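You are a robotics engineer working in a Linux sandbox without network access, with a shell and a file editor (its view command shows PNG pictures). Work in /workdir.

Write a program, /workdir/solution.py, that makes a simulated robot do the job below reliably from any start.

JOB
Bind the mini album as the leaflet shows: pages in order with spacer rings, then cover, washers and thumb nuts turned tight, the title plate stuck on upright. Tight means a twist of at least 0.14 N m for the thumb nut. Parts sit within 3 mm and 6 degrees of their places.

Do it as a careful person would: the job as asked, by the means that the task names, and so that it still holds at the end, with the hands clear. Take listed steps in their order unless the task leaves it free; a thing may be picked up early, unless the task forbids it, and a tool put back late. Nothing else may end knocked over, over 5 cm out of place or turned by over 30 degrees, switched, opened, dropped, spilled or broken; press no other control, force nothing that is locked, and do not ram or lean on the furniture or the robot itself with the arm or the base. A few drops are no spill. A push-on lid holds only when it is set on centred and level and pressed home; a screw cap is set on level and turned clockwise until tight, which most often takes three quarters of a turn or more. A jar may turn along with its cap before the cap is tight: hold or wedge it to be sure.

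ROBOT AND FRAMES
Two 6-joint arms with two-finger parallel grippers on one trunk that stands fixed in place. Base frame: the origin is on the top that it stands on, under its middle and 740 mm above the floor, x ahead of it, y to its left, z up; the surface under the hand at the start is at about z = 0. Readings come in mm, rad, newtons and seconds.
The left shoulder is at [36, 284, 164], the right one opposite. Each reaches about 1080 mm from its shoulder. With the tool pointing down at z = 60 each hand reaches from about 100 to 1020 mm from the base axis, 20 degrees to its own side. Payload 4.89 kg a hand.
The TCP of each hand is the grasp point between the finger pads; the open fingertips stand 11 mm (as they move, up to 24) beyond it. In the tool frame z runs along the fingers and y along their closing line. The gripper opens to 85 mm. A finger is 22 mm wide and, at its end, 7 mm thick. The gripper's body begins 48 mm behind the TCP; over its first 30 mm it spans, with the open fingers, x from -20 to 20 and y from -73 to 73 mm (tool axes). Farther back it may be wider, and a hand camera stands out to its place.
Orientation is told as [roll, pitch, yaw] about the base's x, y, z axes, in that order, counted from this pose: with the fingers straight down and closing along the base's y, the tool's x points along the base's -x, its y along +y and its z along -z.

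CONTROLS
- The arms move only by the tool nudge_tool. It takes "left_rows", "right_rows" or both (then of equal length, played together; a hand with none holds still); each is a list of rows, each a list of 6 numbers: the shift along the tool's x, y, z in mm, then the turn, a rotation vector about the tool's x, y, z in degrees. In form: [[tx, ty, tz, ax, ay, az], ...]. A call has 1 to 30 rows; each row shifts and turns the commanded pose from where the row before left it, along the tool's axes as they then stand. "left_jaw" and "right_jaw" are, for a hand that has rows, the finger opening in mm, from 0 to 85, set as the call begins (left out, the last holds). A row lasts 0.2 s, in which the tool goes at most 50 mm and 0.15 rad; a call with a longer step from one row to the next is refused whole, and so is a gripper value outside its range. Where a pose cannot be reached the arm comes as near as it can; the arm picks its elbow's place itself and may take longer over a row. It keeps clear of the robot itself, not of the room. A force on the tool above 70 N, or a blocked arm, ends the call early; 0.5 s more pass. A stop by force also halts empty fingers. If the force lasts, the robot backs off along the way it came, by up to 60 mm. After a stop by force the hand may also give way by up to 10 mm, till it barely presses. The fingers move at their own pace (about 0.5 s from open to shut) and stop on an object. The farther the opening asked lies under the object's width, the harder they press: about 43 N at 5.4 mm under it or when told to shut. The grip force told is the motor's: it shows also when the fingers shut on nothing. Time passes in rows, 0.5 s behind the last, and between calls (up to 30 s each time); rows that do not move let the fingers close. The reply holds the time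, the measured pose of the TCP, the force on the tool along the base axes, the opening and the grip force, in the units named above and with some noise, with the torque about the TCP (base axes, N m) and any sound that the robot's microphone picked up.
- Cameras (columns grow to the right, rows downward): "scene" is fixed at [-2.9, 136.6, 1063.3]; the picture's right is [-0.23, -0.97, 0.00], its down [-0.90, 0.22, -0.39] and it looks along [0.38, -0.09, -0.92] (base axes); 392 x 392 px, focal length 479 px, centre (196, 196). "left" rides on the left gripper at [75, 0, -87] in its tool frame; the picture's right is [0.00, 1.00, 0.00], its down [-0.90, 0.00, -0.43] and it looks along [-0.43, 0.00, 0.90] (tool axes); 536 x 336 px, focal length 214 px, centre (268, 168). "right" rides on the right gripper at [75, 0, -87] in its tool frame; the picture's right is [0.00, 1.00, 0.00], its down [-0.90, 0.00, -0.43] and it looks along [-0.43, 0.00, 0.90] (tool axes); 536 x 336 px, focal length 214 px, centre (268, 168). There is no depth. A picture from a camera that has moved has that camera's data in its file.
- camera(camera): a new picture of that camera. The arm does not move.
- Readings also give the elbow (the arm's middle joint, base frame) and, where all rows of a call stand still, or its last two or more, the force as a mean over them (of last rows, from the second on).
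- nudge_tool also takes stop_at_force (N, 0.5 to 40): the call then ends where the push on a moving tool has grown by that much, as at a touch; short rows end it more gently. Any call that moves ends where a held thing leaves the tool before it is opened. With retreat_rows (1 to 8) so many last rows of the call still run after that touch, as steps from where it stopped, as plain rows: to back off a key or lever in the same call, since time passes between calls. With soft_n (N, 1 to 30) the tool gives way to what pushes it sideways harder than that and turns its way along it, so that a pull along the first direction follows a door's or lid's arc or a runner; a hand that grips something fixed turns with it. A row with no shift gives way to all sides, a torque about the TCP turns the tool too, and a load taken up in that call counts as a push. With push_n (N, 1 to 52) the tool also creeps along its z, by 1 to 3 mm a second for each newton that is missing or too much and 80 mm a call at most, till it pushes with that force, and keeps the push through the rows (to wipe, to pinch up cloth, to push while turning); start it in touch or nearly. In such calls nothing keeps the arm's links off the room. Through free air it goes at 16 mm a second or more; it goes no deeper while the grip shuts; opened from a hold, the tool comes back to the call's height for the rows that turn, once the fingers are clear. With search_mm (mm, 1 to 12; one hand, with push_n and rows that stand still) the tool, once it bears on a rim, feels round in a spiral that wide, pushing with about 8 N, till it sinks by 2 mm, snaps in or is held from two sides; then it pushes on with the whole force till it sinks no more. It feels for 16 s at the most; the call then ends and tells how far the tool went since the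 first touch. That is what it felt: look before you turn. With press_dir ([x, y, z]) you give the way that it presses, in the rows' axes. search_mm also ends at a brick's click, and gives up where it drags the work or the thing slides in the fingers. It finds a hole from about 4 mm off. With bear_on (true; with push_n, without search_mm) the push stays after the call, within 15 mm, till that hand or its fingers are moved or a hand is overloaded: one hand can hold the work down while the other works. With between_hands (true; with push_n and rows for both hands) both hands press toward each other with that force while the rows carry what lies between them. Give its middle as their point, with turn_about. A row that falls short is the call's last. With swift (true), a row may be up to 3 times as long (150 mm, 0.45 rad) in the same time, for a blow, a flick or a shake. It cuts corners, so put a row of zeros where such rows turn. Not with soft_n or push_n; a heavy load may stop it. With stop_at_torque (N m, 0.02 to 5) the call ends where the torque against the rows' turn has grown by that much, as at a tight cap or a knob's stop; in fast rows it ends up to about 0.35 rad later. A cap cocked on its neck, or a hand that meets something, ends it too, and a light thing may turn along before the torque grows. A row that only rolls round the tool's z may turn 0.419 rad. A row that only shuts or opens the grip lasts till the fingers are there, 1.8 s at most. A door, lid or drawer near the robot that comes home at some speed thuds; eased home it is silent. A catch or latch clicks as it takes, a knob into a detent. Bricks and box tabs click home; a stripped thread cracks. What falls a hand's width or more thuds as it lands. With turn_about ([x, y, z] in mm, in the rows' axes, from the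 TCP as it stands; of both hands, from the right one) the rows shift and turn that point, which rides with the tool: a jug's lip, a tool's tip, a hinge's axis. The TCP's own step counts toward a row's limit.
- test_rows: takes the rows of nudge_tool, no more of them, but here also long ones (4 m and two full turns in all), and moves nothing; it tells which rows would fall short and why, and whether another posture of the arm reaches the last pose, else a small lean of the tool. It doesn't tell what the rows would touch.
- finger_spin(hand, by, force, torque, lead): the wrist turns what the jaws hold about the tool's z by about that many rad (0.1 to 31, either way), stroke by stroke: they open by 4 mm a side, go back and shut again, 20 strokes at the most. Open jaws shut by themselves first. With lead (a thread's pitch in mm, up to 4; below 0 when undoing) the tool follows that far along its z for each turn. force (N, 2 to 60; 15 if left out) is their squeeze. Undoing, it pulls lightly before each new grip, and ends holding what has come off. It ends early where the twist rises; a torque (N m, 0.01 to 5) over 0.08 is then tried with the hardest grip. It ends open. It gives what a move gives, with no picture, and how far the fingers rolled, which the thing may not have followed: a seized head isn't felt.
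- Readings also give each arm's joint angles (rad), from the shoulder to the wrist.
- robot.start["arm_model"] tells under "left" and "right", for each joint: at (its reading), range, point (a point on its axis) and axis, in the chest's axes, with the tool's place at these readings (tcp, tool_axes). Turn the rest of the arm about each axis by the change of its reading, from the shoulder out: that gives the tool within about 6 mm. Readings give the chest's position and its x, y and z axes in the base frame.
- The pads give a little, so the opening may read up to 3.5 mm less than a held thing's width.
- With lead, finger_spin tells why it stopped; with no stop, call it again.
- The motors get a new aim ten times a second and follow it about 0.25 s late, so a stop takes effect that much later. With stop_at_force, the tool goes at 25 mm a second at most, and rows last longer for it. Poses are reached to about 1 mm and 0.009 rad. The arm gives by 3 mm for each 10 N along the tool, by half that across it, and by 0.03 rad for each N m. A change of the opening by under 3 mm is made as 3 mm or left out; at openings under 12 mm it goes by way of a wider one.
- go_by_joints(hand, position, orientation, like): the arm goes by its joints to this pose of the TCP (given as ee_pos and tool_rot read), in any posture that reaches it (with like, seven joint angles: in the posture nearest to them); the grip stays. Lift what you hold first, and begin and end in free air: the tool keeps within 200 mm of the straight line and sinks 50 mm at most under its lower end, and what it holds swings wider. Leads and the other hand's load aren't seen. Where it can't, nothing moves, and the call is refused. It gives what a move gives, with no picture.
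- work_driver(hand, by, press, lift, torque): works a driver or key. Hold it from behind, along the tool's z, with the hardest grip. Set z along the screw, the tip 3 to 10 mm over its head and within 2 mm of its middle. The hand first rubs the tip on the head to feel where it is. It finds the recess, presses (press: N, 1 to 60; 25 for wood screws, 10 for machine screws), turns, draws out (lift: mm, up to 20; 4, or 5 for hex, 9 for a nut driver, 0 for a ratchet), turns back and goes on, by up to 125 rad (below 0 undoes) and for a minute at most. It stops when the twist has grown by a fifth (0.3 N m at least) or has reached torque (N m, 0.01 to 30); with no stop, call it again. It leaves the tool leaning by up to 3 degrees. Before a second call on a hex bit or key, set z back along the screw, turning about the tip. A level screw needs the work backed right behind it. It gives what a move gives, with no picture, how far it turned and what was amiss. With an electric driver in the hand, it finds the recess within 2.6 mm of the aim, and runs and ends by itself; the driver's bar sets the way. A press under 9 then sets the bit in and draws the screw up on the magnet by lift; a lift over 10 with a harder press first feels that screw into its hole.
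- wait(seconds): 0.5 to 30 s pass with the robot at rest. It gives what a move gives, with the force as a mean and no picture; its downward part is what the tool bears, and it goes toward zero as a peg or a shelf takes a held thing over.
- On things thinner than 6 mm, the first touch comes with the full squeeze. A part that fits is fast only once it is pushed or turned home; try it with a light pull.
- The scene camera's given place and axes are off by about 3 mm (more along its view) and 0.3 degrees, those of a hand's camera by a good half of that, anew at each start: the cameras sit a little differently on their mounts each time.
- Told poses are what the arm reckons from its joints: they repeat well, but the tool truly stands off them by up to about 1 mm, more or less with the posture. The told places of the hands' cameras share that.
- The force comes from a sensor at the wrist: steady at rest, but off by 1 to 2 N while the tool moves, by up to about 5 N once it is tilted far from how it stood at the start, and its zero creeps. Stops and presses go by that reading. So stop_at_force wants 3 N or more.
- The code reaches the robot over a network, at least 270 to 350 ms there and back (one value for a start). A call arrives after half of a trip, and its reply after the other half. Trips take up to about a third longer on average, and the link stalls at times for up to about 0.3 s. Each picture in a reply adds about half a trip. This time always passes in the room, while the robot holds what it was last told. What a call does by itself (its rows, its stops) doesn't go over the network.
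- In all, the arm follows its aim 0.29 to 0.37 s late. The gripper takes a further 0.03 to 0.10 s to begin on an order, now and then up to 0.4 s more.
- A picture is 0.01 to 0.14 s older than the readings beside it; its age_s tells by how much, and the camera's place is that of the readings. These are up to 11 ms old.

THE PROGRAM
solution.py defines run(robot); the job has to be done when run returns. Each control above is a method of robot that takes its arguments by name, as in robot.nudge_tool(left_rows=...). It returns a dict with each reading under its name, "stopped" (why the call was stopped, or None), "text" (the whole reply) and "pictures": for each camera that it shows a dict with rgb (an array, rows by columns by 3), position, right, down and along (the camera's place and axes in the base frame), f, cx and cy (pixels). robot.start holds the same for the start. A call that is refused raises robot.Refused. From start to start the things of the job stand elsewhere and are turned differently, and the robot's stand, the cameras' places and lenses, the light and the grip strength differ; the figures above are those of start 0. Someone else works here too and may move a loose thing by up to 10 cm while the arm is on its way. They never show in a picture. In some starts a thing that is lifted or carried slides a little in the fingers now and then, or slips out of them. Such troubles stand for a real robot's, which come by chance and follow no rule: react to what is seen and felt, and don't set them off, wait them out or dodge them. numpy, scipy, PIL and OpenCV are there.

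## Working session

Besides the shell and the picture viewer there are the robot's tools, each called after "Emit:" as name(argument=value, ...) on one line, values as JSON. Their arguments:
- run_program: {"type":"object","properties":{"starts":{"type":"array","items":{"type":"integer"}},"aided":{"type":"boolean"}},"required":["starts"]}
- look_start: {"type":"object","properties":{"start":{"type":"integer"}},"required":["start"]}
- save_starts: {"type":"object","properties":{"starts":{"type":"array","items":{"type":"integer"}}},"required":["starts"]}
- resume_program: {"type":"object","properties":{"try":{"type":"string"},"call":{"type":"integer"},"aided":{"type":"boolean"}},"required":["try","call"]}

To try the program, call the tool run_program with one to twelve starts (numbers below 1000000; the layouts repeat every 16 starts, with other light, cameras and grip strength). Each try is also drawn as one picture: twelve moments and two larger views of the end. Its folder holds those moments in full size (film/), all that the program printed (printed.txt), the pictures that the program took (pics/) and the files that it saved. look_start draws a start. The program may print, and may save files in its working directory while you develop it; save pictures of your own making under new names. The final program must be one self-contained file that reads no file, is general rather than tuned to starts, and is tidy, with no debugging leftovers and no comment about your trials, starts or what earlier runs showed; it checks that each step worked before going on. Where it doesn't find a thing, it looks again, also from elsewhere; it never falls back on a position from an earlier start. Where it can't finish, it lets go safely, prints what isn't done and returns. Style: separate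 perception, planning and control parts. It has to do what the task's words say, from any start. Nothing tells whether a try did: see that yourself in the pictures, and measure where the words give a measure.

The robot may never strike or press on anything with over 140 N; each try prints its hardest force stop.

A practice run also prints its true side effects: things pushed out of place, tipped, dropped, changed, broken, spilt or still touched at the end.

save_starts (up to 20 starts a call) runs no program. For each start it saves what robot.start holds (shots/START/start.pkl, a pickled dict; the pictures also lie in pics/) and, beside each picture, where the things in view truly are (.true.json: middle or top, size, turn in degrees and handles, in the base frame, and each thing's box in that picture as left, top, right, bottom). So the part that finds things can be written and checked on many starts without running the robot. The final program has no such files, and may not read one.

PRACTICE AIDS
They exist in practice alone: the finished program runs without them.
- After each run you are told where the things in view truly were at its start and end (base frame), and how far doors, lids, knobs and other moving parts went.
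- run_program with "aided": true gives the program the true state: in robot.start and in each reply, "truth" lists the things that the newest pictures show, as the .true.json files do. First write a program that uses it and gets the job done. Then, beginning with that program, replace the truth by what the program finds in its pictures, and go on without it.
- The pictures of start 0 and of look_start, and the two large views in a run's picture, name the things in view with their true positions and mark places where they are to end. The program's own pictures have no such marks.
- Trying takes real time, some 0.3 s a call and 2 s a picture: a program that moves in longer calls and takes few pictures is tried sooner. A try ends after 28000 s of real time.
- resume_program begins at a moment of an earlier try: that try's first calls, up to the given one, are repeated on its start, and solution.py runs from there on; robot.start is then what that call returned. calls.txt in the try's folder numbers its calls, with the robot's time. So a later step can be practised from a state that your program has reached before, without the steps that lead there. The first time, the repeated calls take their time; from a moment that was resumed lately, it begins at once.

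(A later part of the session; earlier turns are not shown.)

```bash
cd /workdir && cat src/d_planning.py src/e_control.py
```

```text
# ======================================================================================
# Planning: free space
# ======================================================================================

TRAVEL_HEIGHT = 122.0       # TCP height at which the fingers and their load clear the posts
JAW_ROOM = 11.0             # how much wider than a part the fingers stand around it
JOINT_ROOM = 88.0           # how far the middles of the arm's joints keep from the walls and the leaflet


@dataclass
class Block:
    """An upright obstacle whose footprint is a rectangle with rounded corners."""
    pose: Pose
    half: tuple
    top: float
    radius: float = 0.0
    margin: float = 5.0         # the room that the hand likes to leave around it
    is_certain: bool = True

    def distance(self, points):
        """How far beside it the nearest of those points stays that don't pass over it."""
        beyond = abs(self.pose.inv()(points[points[:, 2] < self.top + 0.5])[:, :2]) - self.half + self.radius
        gaps = np.linalg.norm(np.maximum(beyond, 0), axis=1) + np.minimum(beyond.max(1), 0) - self.radius
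        return gaps.min(initial=np.inf)


def block_around(part):
    half = np.array(part.kind.size[:2]) / 2
    top = part.middle[2] + (part.kind.size[2] / 2 if part.is_level else half[0] + 1)
    return Block(flat(part.middle, part.pose.yaw), half, top, radius=half[0] * part.kind.is_round)


def blocks_under(part):
    """The blocks that a flat part is laid out on: two bars under a long one, else one under its middle."""
    half, top = np.array(part.kind.size[:2]) / 2, part.pose.p[2]
    if half[1] > 50:
        return [Block(part.pose @ Pose((0, y, 0)), (half[0] - 7, 6), top) for y in (-30, 30)]
    return [Block(part.pose, half - 4, top)]


@functools.lru_cache
def hand_points(jaw):
    """Points on the fingers, the gripper's body, the camera and the wrist, in the tool's frame."""
    def grid(xs, ys, z):
        return [(x, y, z) for x in xs for y in ys]

    points = []
    for z, half, inner, outer in finger_sections(jaw)[:-1]:
        points += grid(np.linspace(-half, half, 5), (-outer, -inner, inner, outer), z)
    points += grid((-20, 0, 20), np.linspace(-73, 73, 7), -48) + grid((50, 75, 102), (-25, 0, 25), -66)
    points += [(radius * math.cos(a), radius * math.sin(a), z)
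               for radius, z in ((45, -78), (66, -190)) for a in np.arange(12) * np.pi / 6]
    return np.array(points)


def lowest_point(pose, jaw):
    return pose(hand_points(jaw))[:, 2].min()


class Layout:
    """What is known of the workplace: the board, what stands around it, and the loose parts."""

    def __init__(self, board):
        self.board = board
        self.loose = []
        self.back = Sighting(BACK, board @ BACK_ON_BOARD)
        self.fixtures = [Block(board, np.array(BOARD.size[:2]) / 2, BOARD.size[2], margin=3),
                         Block(self.back.pose, np.array(BACK.size[:2]) / 2 + 6, STUD_TOP + 4),
                         Block(board @ Pose((WALL_X + 200, 0, 0)), (200, 1000), 2000, margin=20)]
        for top in np.arange(10, LEAFLET_HEIGHT + 10, 10):
            depth = WALL_X - LEAFLET_FOOT - LEAFLET_RUN * (top - 10) / LEAFLET_HEIGHT
            self.fixtures.append(Block(board @ Pose((WALL_X - depth / 2, 0, 0)), (depth / 2, LEAFLET_HALF_WIDTH + 3), top, margin=10))
        for side in (-1, 1):        # other people's things lie beside the board
            self.fixtures.append(Block(board @ Pose((0, side * 500, 0)), (220, 135), 120, margin=10, is_certain=False))

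    def add(self, part):
        self.loose.append(part)
        if part.is_level and part.pose.p[2] > surface_height(self.board, part.pose.p) + PEDESTAL / 2:
            self.fixtures += blocks_under(part)

    def obstacles(self, without=None):
        return self.fixtures + [block_around(p) for p in self.loose if p is not without]

    def has_room_for_arm(self, side, pose):
        x, y, z = self.board.inv()(arm_joints(side, pose)).T
        slope = math.atan2(LEAFLET_HEIGHT, LEAFLET_RUN)
        off_leaflet = np.hypot(np.maximum(z * math.cos(slope) - (x - LEAFLET_FOOT) * math.sin(slope), 0),
                               np.maximum(abs(y) - LEAFLET_HALF_WIDTH, 0))
        return min(WALL_X - x.max(), y.min() - WALL_Y, off_leaflet.min()) > JOINT_ROOM

    @property
    def home(self):
        return tool((*self.board.p[:2], 170))

    def route(self, start, goal):
        """Up, across and down again, keeping in front of the leaflet on the way."""
        ends = [pose.at_height(max(pose.p[2], TRAVEL_HEIGHT)) for pose in (start, goal)]
        gates = [pose + self.board.R[:, 0] * min(0, LEAFLET_FOOT - 25 - self.board.inv()(pose.p)[0]) for pose in ends]
        return [ends[0], *gates, ends[1], goal]


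def crowding(pose, jaw, blocks):
    """How badly the hand would be hemmed in at a pose; infinite where it would touch something."""
    points, cost = pose(hand_points(jaw)), 0.0
    for block in blocks:
        distance = block.distance(points)
        if distance < 0.7 and block.is_certain:
            return math.inf
        cost += max(0.0, 1 - distance / block.margin) * (10 if block.is_certain else 1)
    return cost


# ======================================================================================
# Planning: where to look from, how to grasp, where to set down
# ======================================================================================

# Views of the workplace: x and y of the target on the board, distance, yaw, lean, roll.
ALBUM_ORBIT = [(0, 0, 300, 0, 0, 0), (10, 0, 200, -60, 0, 0), (10, 0, 200, -120, 0, 0), (10, 0, 210, 0, -25, 0),
               (10, 0, 200, 0, 0, 20), (10, 0, 200, 0, 15, -20), (10, 0, 200, 60, 0, 0), (10, 0, 200, 120, 0, 0),
               (-20, 250, 310, 90, 15, 0)]
SURVEY = [ALBUM_ORBIT[0], (-170, 0, 300, 0, -25, 0), (-170, -170, 300, -20, -25, 0), (-20, -250, 310, -90, 15, 0),
          (150, -260, 320, -60, 15, 0), *ALBUM_ORBIT[1:-1], (-150, 200, 320, 120, 15, 0), ALBUM_ORBIT[-1],
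          (150, 260, 320, 60, 15, 0)]
SECOND_SURVEY = [(x, y, 240, yaw, lean, 0) for x, y, yaw, lean in (
    (100, 130, 0, 0), (110, 300, 45, 10), (220, 290, 80, 10), (-30, 330, 30, -10), (-130, 230, 0, -30),
    (-230, 130, 0, -35), (-90, 80, 0, -10), (-220, -40, 0, -30), (-90, -100, 0, -10), (-200, -200, -20, -25),
    (-60, -300, -45, 0), (110, -300, -60, 10), (220, -290, -80, 10), (100, -130, 0, 0), (90, 0, 0, 0))]
OVERVIEWS = [tool((380, 40, 320)), tool((380, 160, 340)), tool((380, -80, 340)), tool((450, 40, 380), lean=10)]


def look_pose(target, distance, yaw=0.0, lean=0.0, roll=0.0):
    """Tool pose whose camera has a point in the clear part of its picture."""
    R = tool((0, 0, 0), yaw, lean, roll).R
    return Pose(np.asarray(target) - R @ (CAMERA_ON_TOOL.p + distance * CLEAR_GAZE), R)


def survey_poses(board, views):
    return [look_pose(board((x, y, BOARD.size[2])), *rest) for x, y, *rest in views]


def search_poses(layout, point):
    """Poses with room for the hand from which the surroundings of a point are seen."""
    target = (*point[:2], BOARD.size[2])
    poses = [look_pose(target, 250, yaw, lean) for yaw, lean in
             ((-70, 10), (-35, -20), (0, 10), (0, -25), (35, -20), (70, 10), (115, 20))]
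    return [pose for pose in poses if crowding(pose + (0, 0, -20), 85, layout.fixtures) < 1]


def album_poses(album, level):
    """Two poses from which the top of the stack is seen from almost straight above."""
    return [tool(album((30, y, max(level + 80, TRAVEL_HEIGHT))), album.yaw) for y in (28, -28)]


def park_pose(side, swing=0.0):
    """An arm's waiting pose, high up; a swing inward takes its shoulder out of the other arm's way."""
    x, y, _ = turn("z", -swing) @ (430, -133, 0)
    sign = 1 if side == "left" else -1
    return tool((60 + x, sign * (420 + y), 600), -sign * swing)


@dataclass(eq=False)
class Grasp:
    """A way to take a part: the tool's yaw and lean, and how far toward the camera the part lies in the fingers."""
    part: Sighting
    floor: float
    yaw: float
    lean: float = 0.0
    shift: float = 0.0
    miss: tuple = (0, 0, 0)     # how far off its planned pose the tool stood when the fingers closed

    @property
    def opening(self):
        return self.part.kind.grip_width + JAW_ROOM

    @property
    def pose(self):
        kind, part = self.part.kind, self.part
        yaw = self.yaw if kind.is_round else self.yaw + wrap(part.pose.yaw + 90 - self.yaw, 180)
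        middle = tool(part.pose((kind.grip_x, 0, kind.size[2] / 2)), yaw, self.lean)
        pose = middle @ Pose((-self.shift, 0, 0))
        tips = max(self.floor + 1.3, part.pose.p[2] + kind.grip_tips if part.is_level and not self.lean else 0)
        return pose @ Pose((0, 0, (tips - lowest_point(pose, kind.grip_width)) / pose.R[2, 2]))

    @property
    def hold(self):
        """The part's pose in the tool's frame; a round part that lies level is counted as turned with the tool."""
        part = self.part
        lying = flat(part.pose.p, self.yaw) if part.kind.is_round and part.is_level else part.pose
        return (self.pose @ Pose(self.miss)).inv() @ lying

    @property
    def suits_album(self):
        """A ring has to sit toward the pads' front edge, which else would meet the page's photo."""
        is_centred = 1 <= self.shift <= 4 if self.part.kind is RING else self.shift == 0
        return is_centred and self.part.is_level and self.lean == 0

    def look_poses(self, is_cramped):
        return [self.pose @ Pose((0 if is_cramped else -45, 0, -95)), self.pose + (0, 0, 35)]


def plan_grasps(layout, part):
    """For each yaw and lean that leaves the hand room, the best grasp of a part; the best of all first."""
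    if not part.kind.is_round:
        headings, shifts = [(wrap(part.pose.yaw + side), 0) for side in (90, -90)], (0,)
    elif part.is_level:
        leans = (0, -18, 18) if isinstance(part.kind, Cylinder) else (0,)
        headings = [(yaw, lean) for lean in leans for yaw in range(-150, 151, 30 if lean else 15)]
        shifts = (1.5, 4, -5, 6.5) if part.kind is RING else (0, -4, 4)
    else:
        axis = math.degrees(math.atan2(part.pose.R[1, 2], part.pose.R[0, 2]))
        headings = [(wrap(axis + aside + about), 0) for aside in (0, -10, 10, -20, 20) for about in (0, 180)]
        shifts = range(-8, 9)
    blocks, floor, ranked = layout.obstacles(without=part), surface_height(layout.board, part.middle), []

    def cost(grasp):
        askew = 0 if part.is_level else 20 * abs(grasp.hold.R[1, 2])
        return (crowding(grasp.pose, grasp.opening, blocks) + abs(grasp.yaw - 1) / 60 + abs(grasp.lean) / 3
                + 0.7 * abs(grasp.shift) + 15 * (not grasp.suits_album) + askew)

    for yaw, lean in headings:
        options = [math.copysign(7, lean)] if lean else shifts      # leaning pads reach low only at one corner
        ranked.append(min(((cost(g), g) for g in (Grasp(part, floor, yaw, lean, s) for s in options)), key=first))
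    return [grasp for price, grasp in sorted(ranked, key=first) if price < math.inf]


def plan_set_downs(layout, grasp):
    """Tool poses that leave a held part lying flat: where it came from, or on a free spot of the board."""
    kind, hold = grasp.part.kind, grasp.hold
    if not isinstance(kind, Cylinder):
        return [grasp.pose]
    lean = min((0, -20, 20, -45), key=lambda a: max((tool((0, 0, 0), lean=a) @ hold).tilt, 35) + abs(a) / 10)
    R, blocks, ranked = tool((0, 0, 0), lean=lean).R, layout.obstacles(), []
    lowest = min(lowest_point(Pose(R=R), kind.grip_width), (R @ hold.p)[2])
    for x, y in itertools.product(range(-110, 111, 20), range(-130, 131, 20)):
        spot = layout.board((x, y, BOARD.size[2] + 1))
        room = min(block.distance(spot[None]) for block in blocks)
        pose = Pose(spot - R @ hold.p, R).at_height(spot[2] - lowest)
        ranked.append((crowding(pose, grasp.opening, blocks) - min(room, 50) + math.hypot(x + 70, y) / 30, pose))
    return [pose for cost, pose in sorted(ranked, key=first)[:12] if cost < math.inf]


# ======================================================================================
# Control: one arm
# ======================================================================================

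STILL = [0.0] * 6
MOST_ROWS = 30
GIVE = 0.25         # mm that the arm yields along the tool for each newton


class Mishap(Exception):
    """Something went wrong that another attempt may mend."""


class Arm:
    """Moves an arm through poses of the base frame, keeping track of its commanded pose."""

    def __init__(self, robot, side):
        self.robot, self.side, self.reply = robot, side, robot.start
        self.aim = self.pose
        self.calibration = Calibration()

    def reading(self, name):
        return self.reply[f"{self.side}_{name}"]

    @property
    def pose(self):
        return Pose(self.reading("ee_pos"), Rotation.from_euler("xyz", self.reading("tool_rot")).as_matrix() @ FINGERS_DOWN)

    @property
    def opening(self):
        return self.reading("gripper_width")

    def look(self):
        picture = self.robot.camera(camera=self.side)["pictures"][self.side]
        return View(picture, self.pose.p, self.opening, self.calibration)

    def rows_along(self, path, step=45.0, swing=0.13):
        """Rows that lead through poses in straight lines; large turns go by way of yaw 0, not of 180."""
        rows, start = [], self.aim
        for goal in path:
            halfway = [tool((start.p + goal.p) / 2, (start.yaw + goal.yaw) / 2)] * (abs(start.yaw - goal.yaw) > 150)
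            for end in halfway + [goal]:
                shift, twist = start.R.T @ (end.p - start.p), spin_vector(start.R.T @ end.R)
                count = math.ceil(max(np.linalg.norm(shift) / step, np.linalg.norm(twist) / swing) - 1e-6)
                rows += [np.r_[spin(twist * i / count).T @ shift / count, np.degrees(twist) / count].tolist()
                         for i in range(count)]
                start = end
        return rows or [STILL]

    def can_reach(self, *path):
        try:
            reply = self.robot.test_rows(**{f"{self.side}_rows": self.rows_along(path, 400, 1.5)})
        except self.robot.Refused:
            return False
        return "every row is in reach" in reply["text"]

    def play(self, rows, jaw=None, **options):
        """Run rows; gives the reason if they were stopped."""
        if jaw is not None:
            options[f"{self.side}_jaw"] = float(np.clip(jaw, 0, 85))
        for n in range(0, len(rows), MOST_ROWS):
            self.reply = self.robot.nudge_tool(**{f"{self.side}_rows": rows[n:n + MOST_ROWS]}, **options)
            if self.reply["stopped"]:
                break
        return self.reply["stopped"]

    def give_up_move(self, reason):
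        self.aim = self.pose
        raise Mishap(f"the {self.side} arm stopped: {reason}")

    def move(self, *path, jaw=None):
        """Go through poses where nothing is to be touched."""
        stop, goal = self.play(self.rows_along(path) + [STILL], jaw), path[-1]
        error, twist = self.pose.p - goal.p, spin_vector(self.pose.R @ goal.R.T)
        if stop or max(abs(error)) > 3 or max(abs(twist)) > 0.03:
            self.give_up_move(stop or "it fell short")
        gain = 0.2 * (np.linalg.norm(self.reading("ft_force")) < 2.5)
        self.aim = Pose(goal.p + gain * error, spin(gain * twist) @ goal.R)

    def lower(self, z, step=0.6, force=3.0):
        """Go straight down to a height, by steps that set the pace; tells whether something was touched."""
        if z > self.aim.p[2]:
            return False
        stop = self.play(self.rows_along([self.aim.at_height(z)], step), stop_at_force=force)
        if stop and "as much" not in stop:
            self.give_up_move(stop)
        self.aim = self.aim.at_height(self.pose.p[2] if stop else z)
        return bool(stop)

    def set_jaw(self, opening):
        if self.play([STILL] * 3, opening):
            self.aim = self.pose

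    def push(self, rows, force):
        """Run rows that end where they began while bearing down with a force."""
        stop = self.play(rows, push_n=force)
        if stop:
            self.give_up_move(stop)
        self.aim = self.aim.at_height(self.pose.p[2] - GIVE * force)

    def weigh(self):
        """The downward force on the tool at rest."""
        self.play([STILL] * 4)
        return -self.reading("ft_force")[2]

    def spin(self, pitch, home):
        """Turn a nut clockwise stroke by stroke, then the open hand back to a pose; tells whether the twist rose."""
        self.reply = self.robot.finger_spin(hand=self.side, by=31, force=15, torque=0.2, lead=pitch)
        stop, wound = self.reply["stopped"], 90 - wrap(self.pose.yaw + 90)
        self.play([[0, 0, 0, 0, 0, -wound / 15]] * 15)
        self.aim = self.pose
        self.move(home)
        return bool(stop)


# ======================================================================================
# Control: handling the parts
# ======================================================================================

FIRM_GRIP = 16.0
WIGGLE_RADII = (1.2, 1.6, 2.2, 2.8, 1.6, 3.4, 2.2, 1.2)
THREAD_PITCH = 0.8
BEARING_TWIST, FINAL_TWIST = 0.16, 0.25     # N m
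STICKING_FORCE = 20.0


def is_gripping(arm, kind):
    return abs(arm.opening - kind.grip_width) < 2


def take(arm, grasp):
    """Lower the open fingers around a part, close them and check that it is between them."""
    pose, kind = grasp.pose, grasp.part.kind
    arm.move(pose + (0, 0, kind.size[2] + 8))
    if arm.lower(pose.p[2], step=2.0, force=5) and arm.aim.p[2] > pose.p[2] + 1:
        raise Mishap("the fingers met something on their way down")
    if kind is PLATE:
        arm.set_jaw(kind.grip_width + 4)
    for squeeze in kind.squeezes:
        arm.set_jaw(kind.grip_width - squeeze)
        if arm.reading("grip_force") > FIRM_GRIP:
            break
    if not is_gripping(arm, kind):
        arm.set_jaw(grasp.opening)
        raise Mishap("the fingers didn't close on it")
    grasp.miss = pose.inv()(arm.pose.p) * (1, 0, 1)


def let_go(arm, kind):
    arm.set_jaw(kind.grip_width + 8)
    arm.move(arm.aim @ Pose((0, 0, -25)))


def wiggle(arm, radius):
    """Circle under a light push, so that a part caught on a post's end or shoulder drops over it."""
    t = np.arange(21)
    spiral = np.minimum(t / 18 * radius, (20 - t) / 2)[:, None] * np.column_stack([np.cos(0.9 * t), np.sin(0.9 * t)])
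    arm.push([[*shift, 0, 0, 0, 0] for shift in np.diff(spiral, axis=0).tolist()], 2.5)


def check_grip(arm, kind):
    if not is_gripping(arm, kind):
        raise Mishap("it has left the fingers")


def slide_on(arm, kind, ledges, seat):
    """Lower the held part over the posts, past ledges that it may catch on, to its seat; all are TCP heights."""
    weight = arm.weigh()
    for count, radius in enumerate(WIGGLE_RADII):
        any(arm.lower(z + 2.5, step=2.5, force=5) or arm.lower(z - 3.5) for z in (*ledges, seat))
        check_grip(arm, kind)
        if arm.aim.p[2] - seat < min(3, (ledges[-1] - seat) / 2 + count):
            return
        wiggle(arm, radius)
    caught = arm.aim
    arm.move(caught + (0, 0, 4))
    if arm.weigh() - weight < 0.8:
        raise Mishap("it doesn't slide down the posts")
    arm.lower(caught.p[2])      # the album hangs on it, so it has taken hold


def twist(arm, pose, torque):
    """Grip a nut hard and give it one slow stroke; tells whether the twist rose to a torque."""
    arm.move(pose @ Pose(R=turn("z", -30)), jaw=NUT.grip_width + JAW_ROOM)
    arm.set_jaw(0)
    stop = arm.play([[0, 0, 0, 0, 0, 2.0]] * MOST_ROWS, stop_at_torque=torque) if is_gripping(arm, NUT) else None
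    arm.aim = arm.pose
    arm.set_jaw(NUT.grip_width + JAW_ROOM)
    return "torque grew" in (stop or "")


def tighten(arm, pose):
    """Turn a nut till it bears, and on to the final twist or as far as the pads hold; tells whether it bore."""
    if not any(twist(arm, pose, BEARING_TWIST) for _ in range(3)):
        return False
    twist(arm, pose, FINAL_TWIST)
    return True


def press_on(arm, pose):
    """Press with the shut fingertips, which meet the work with the tool at a pose."""
    arm.move(pose + (0, 0, 5))
    if not arm.lower(pose.p[2] - 3):
        raise Mishap("nothing was felt under the fingertips")
    arm.push([STILL] * 20, STICKING_FORCE)
    arm.move(arm.aim.at_height(pose.p[2] + 5))
```

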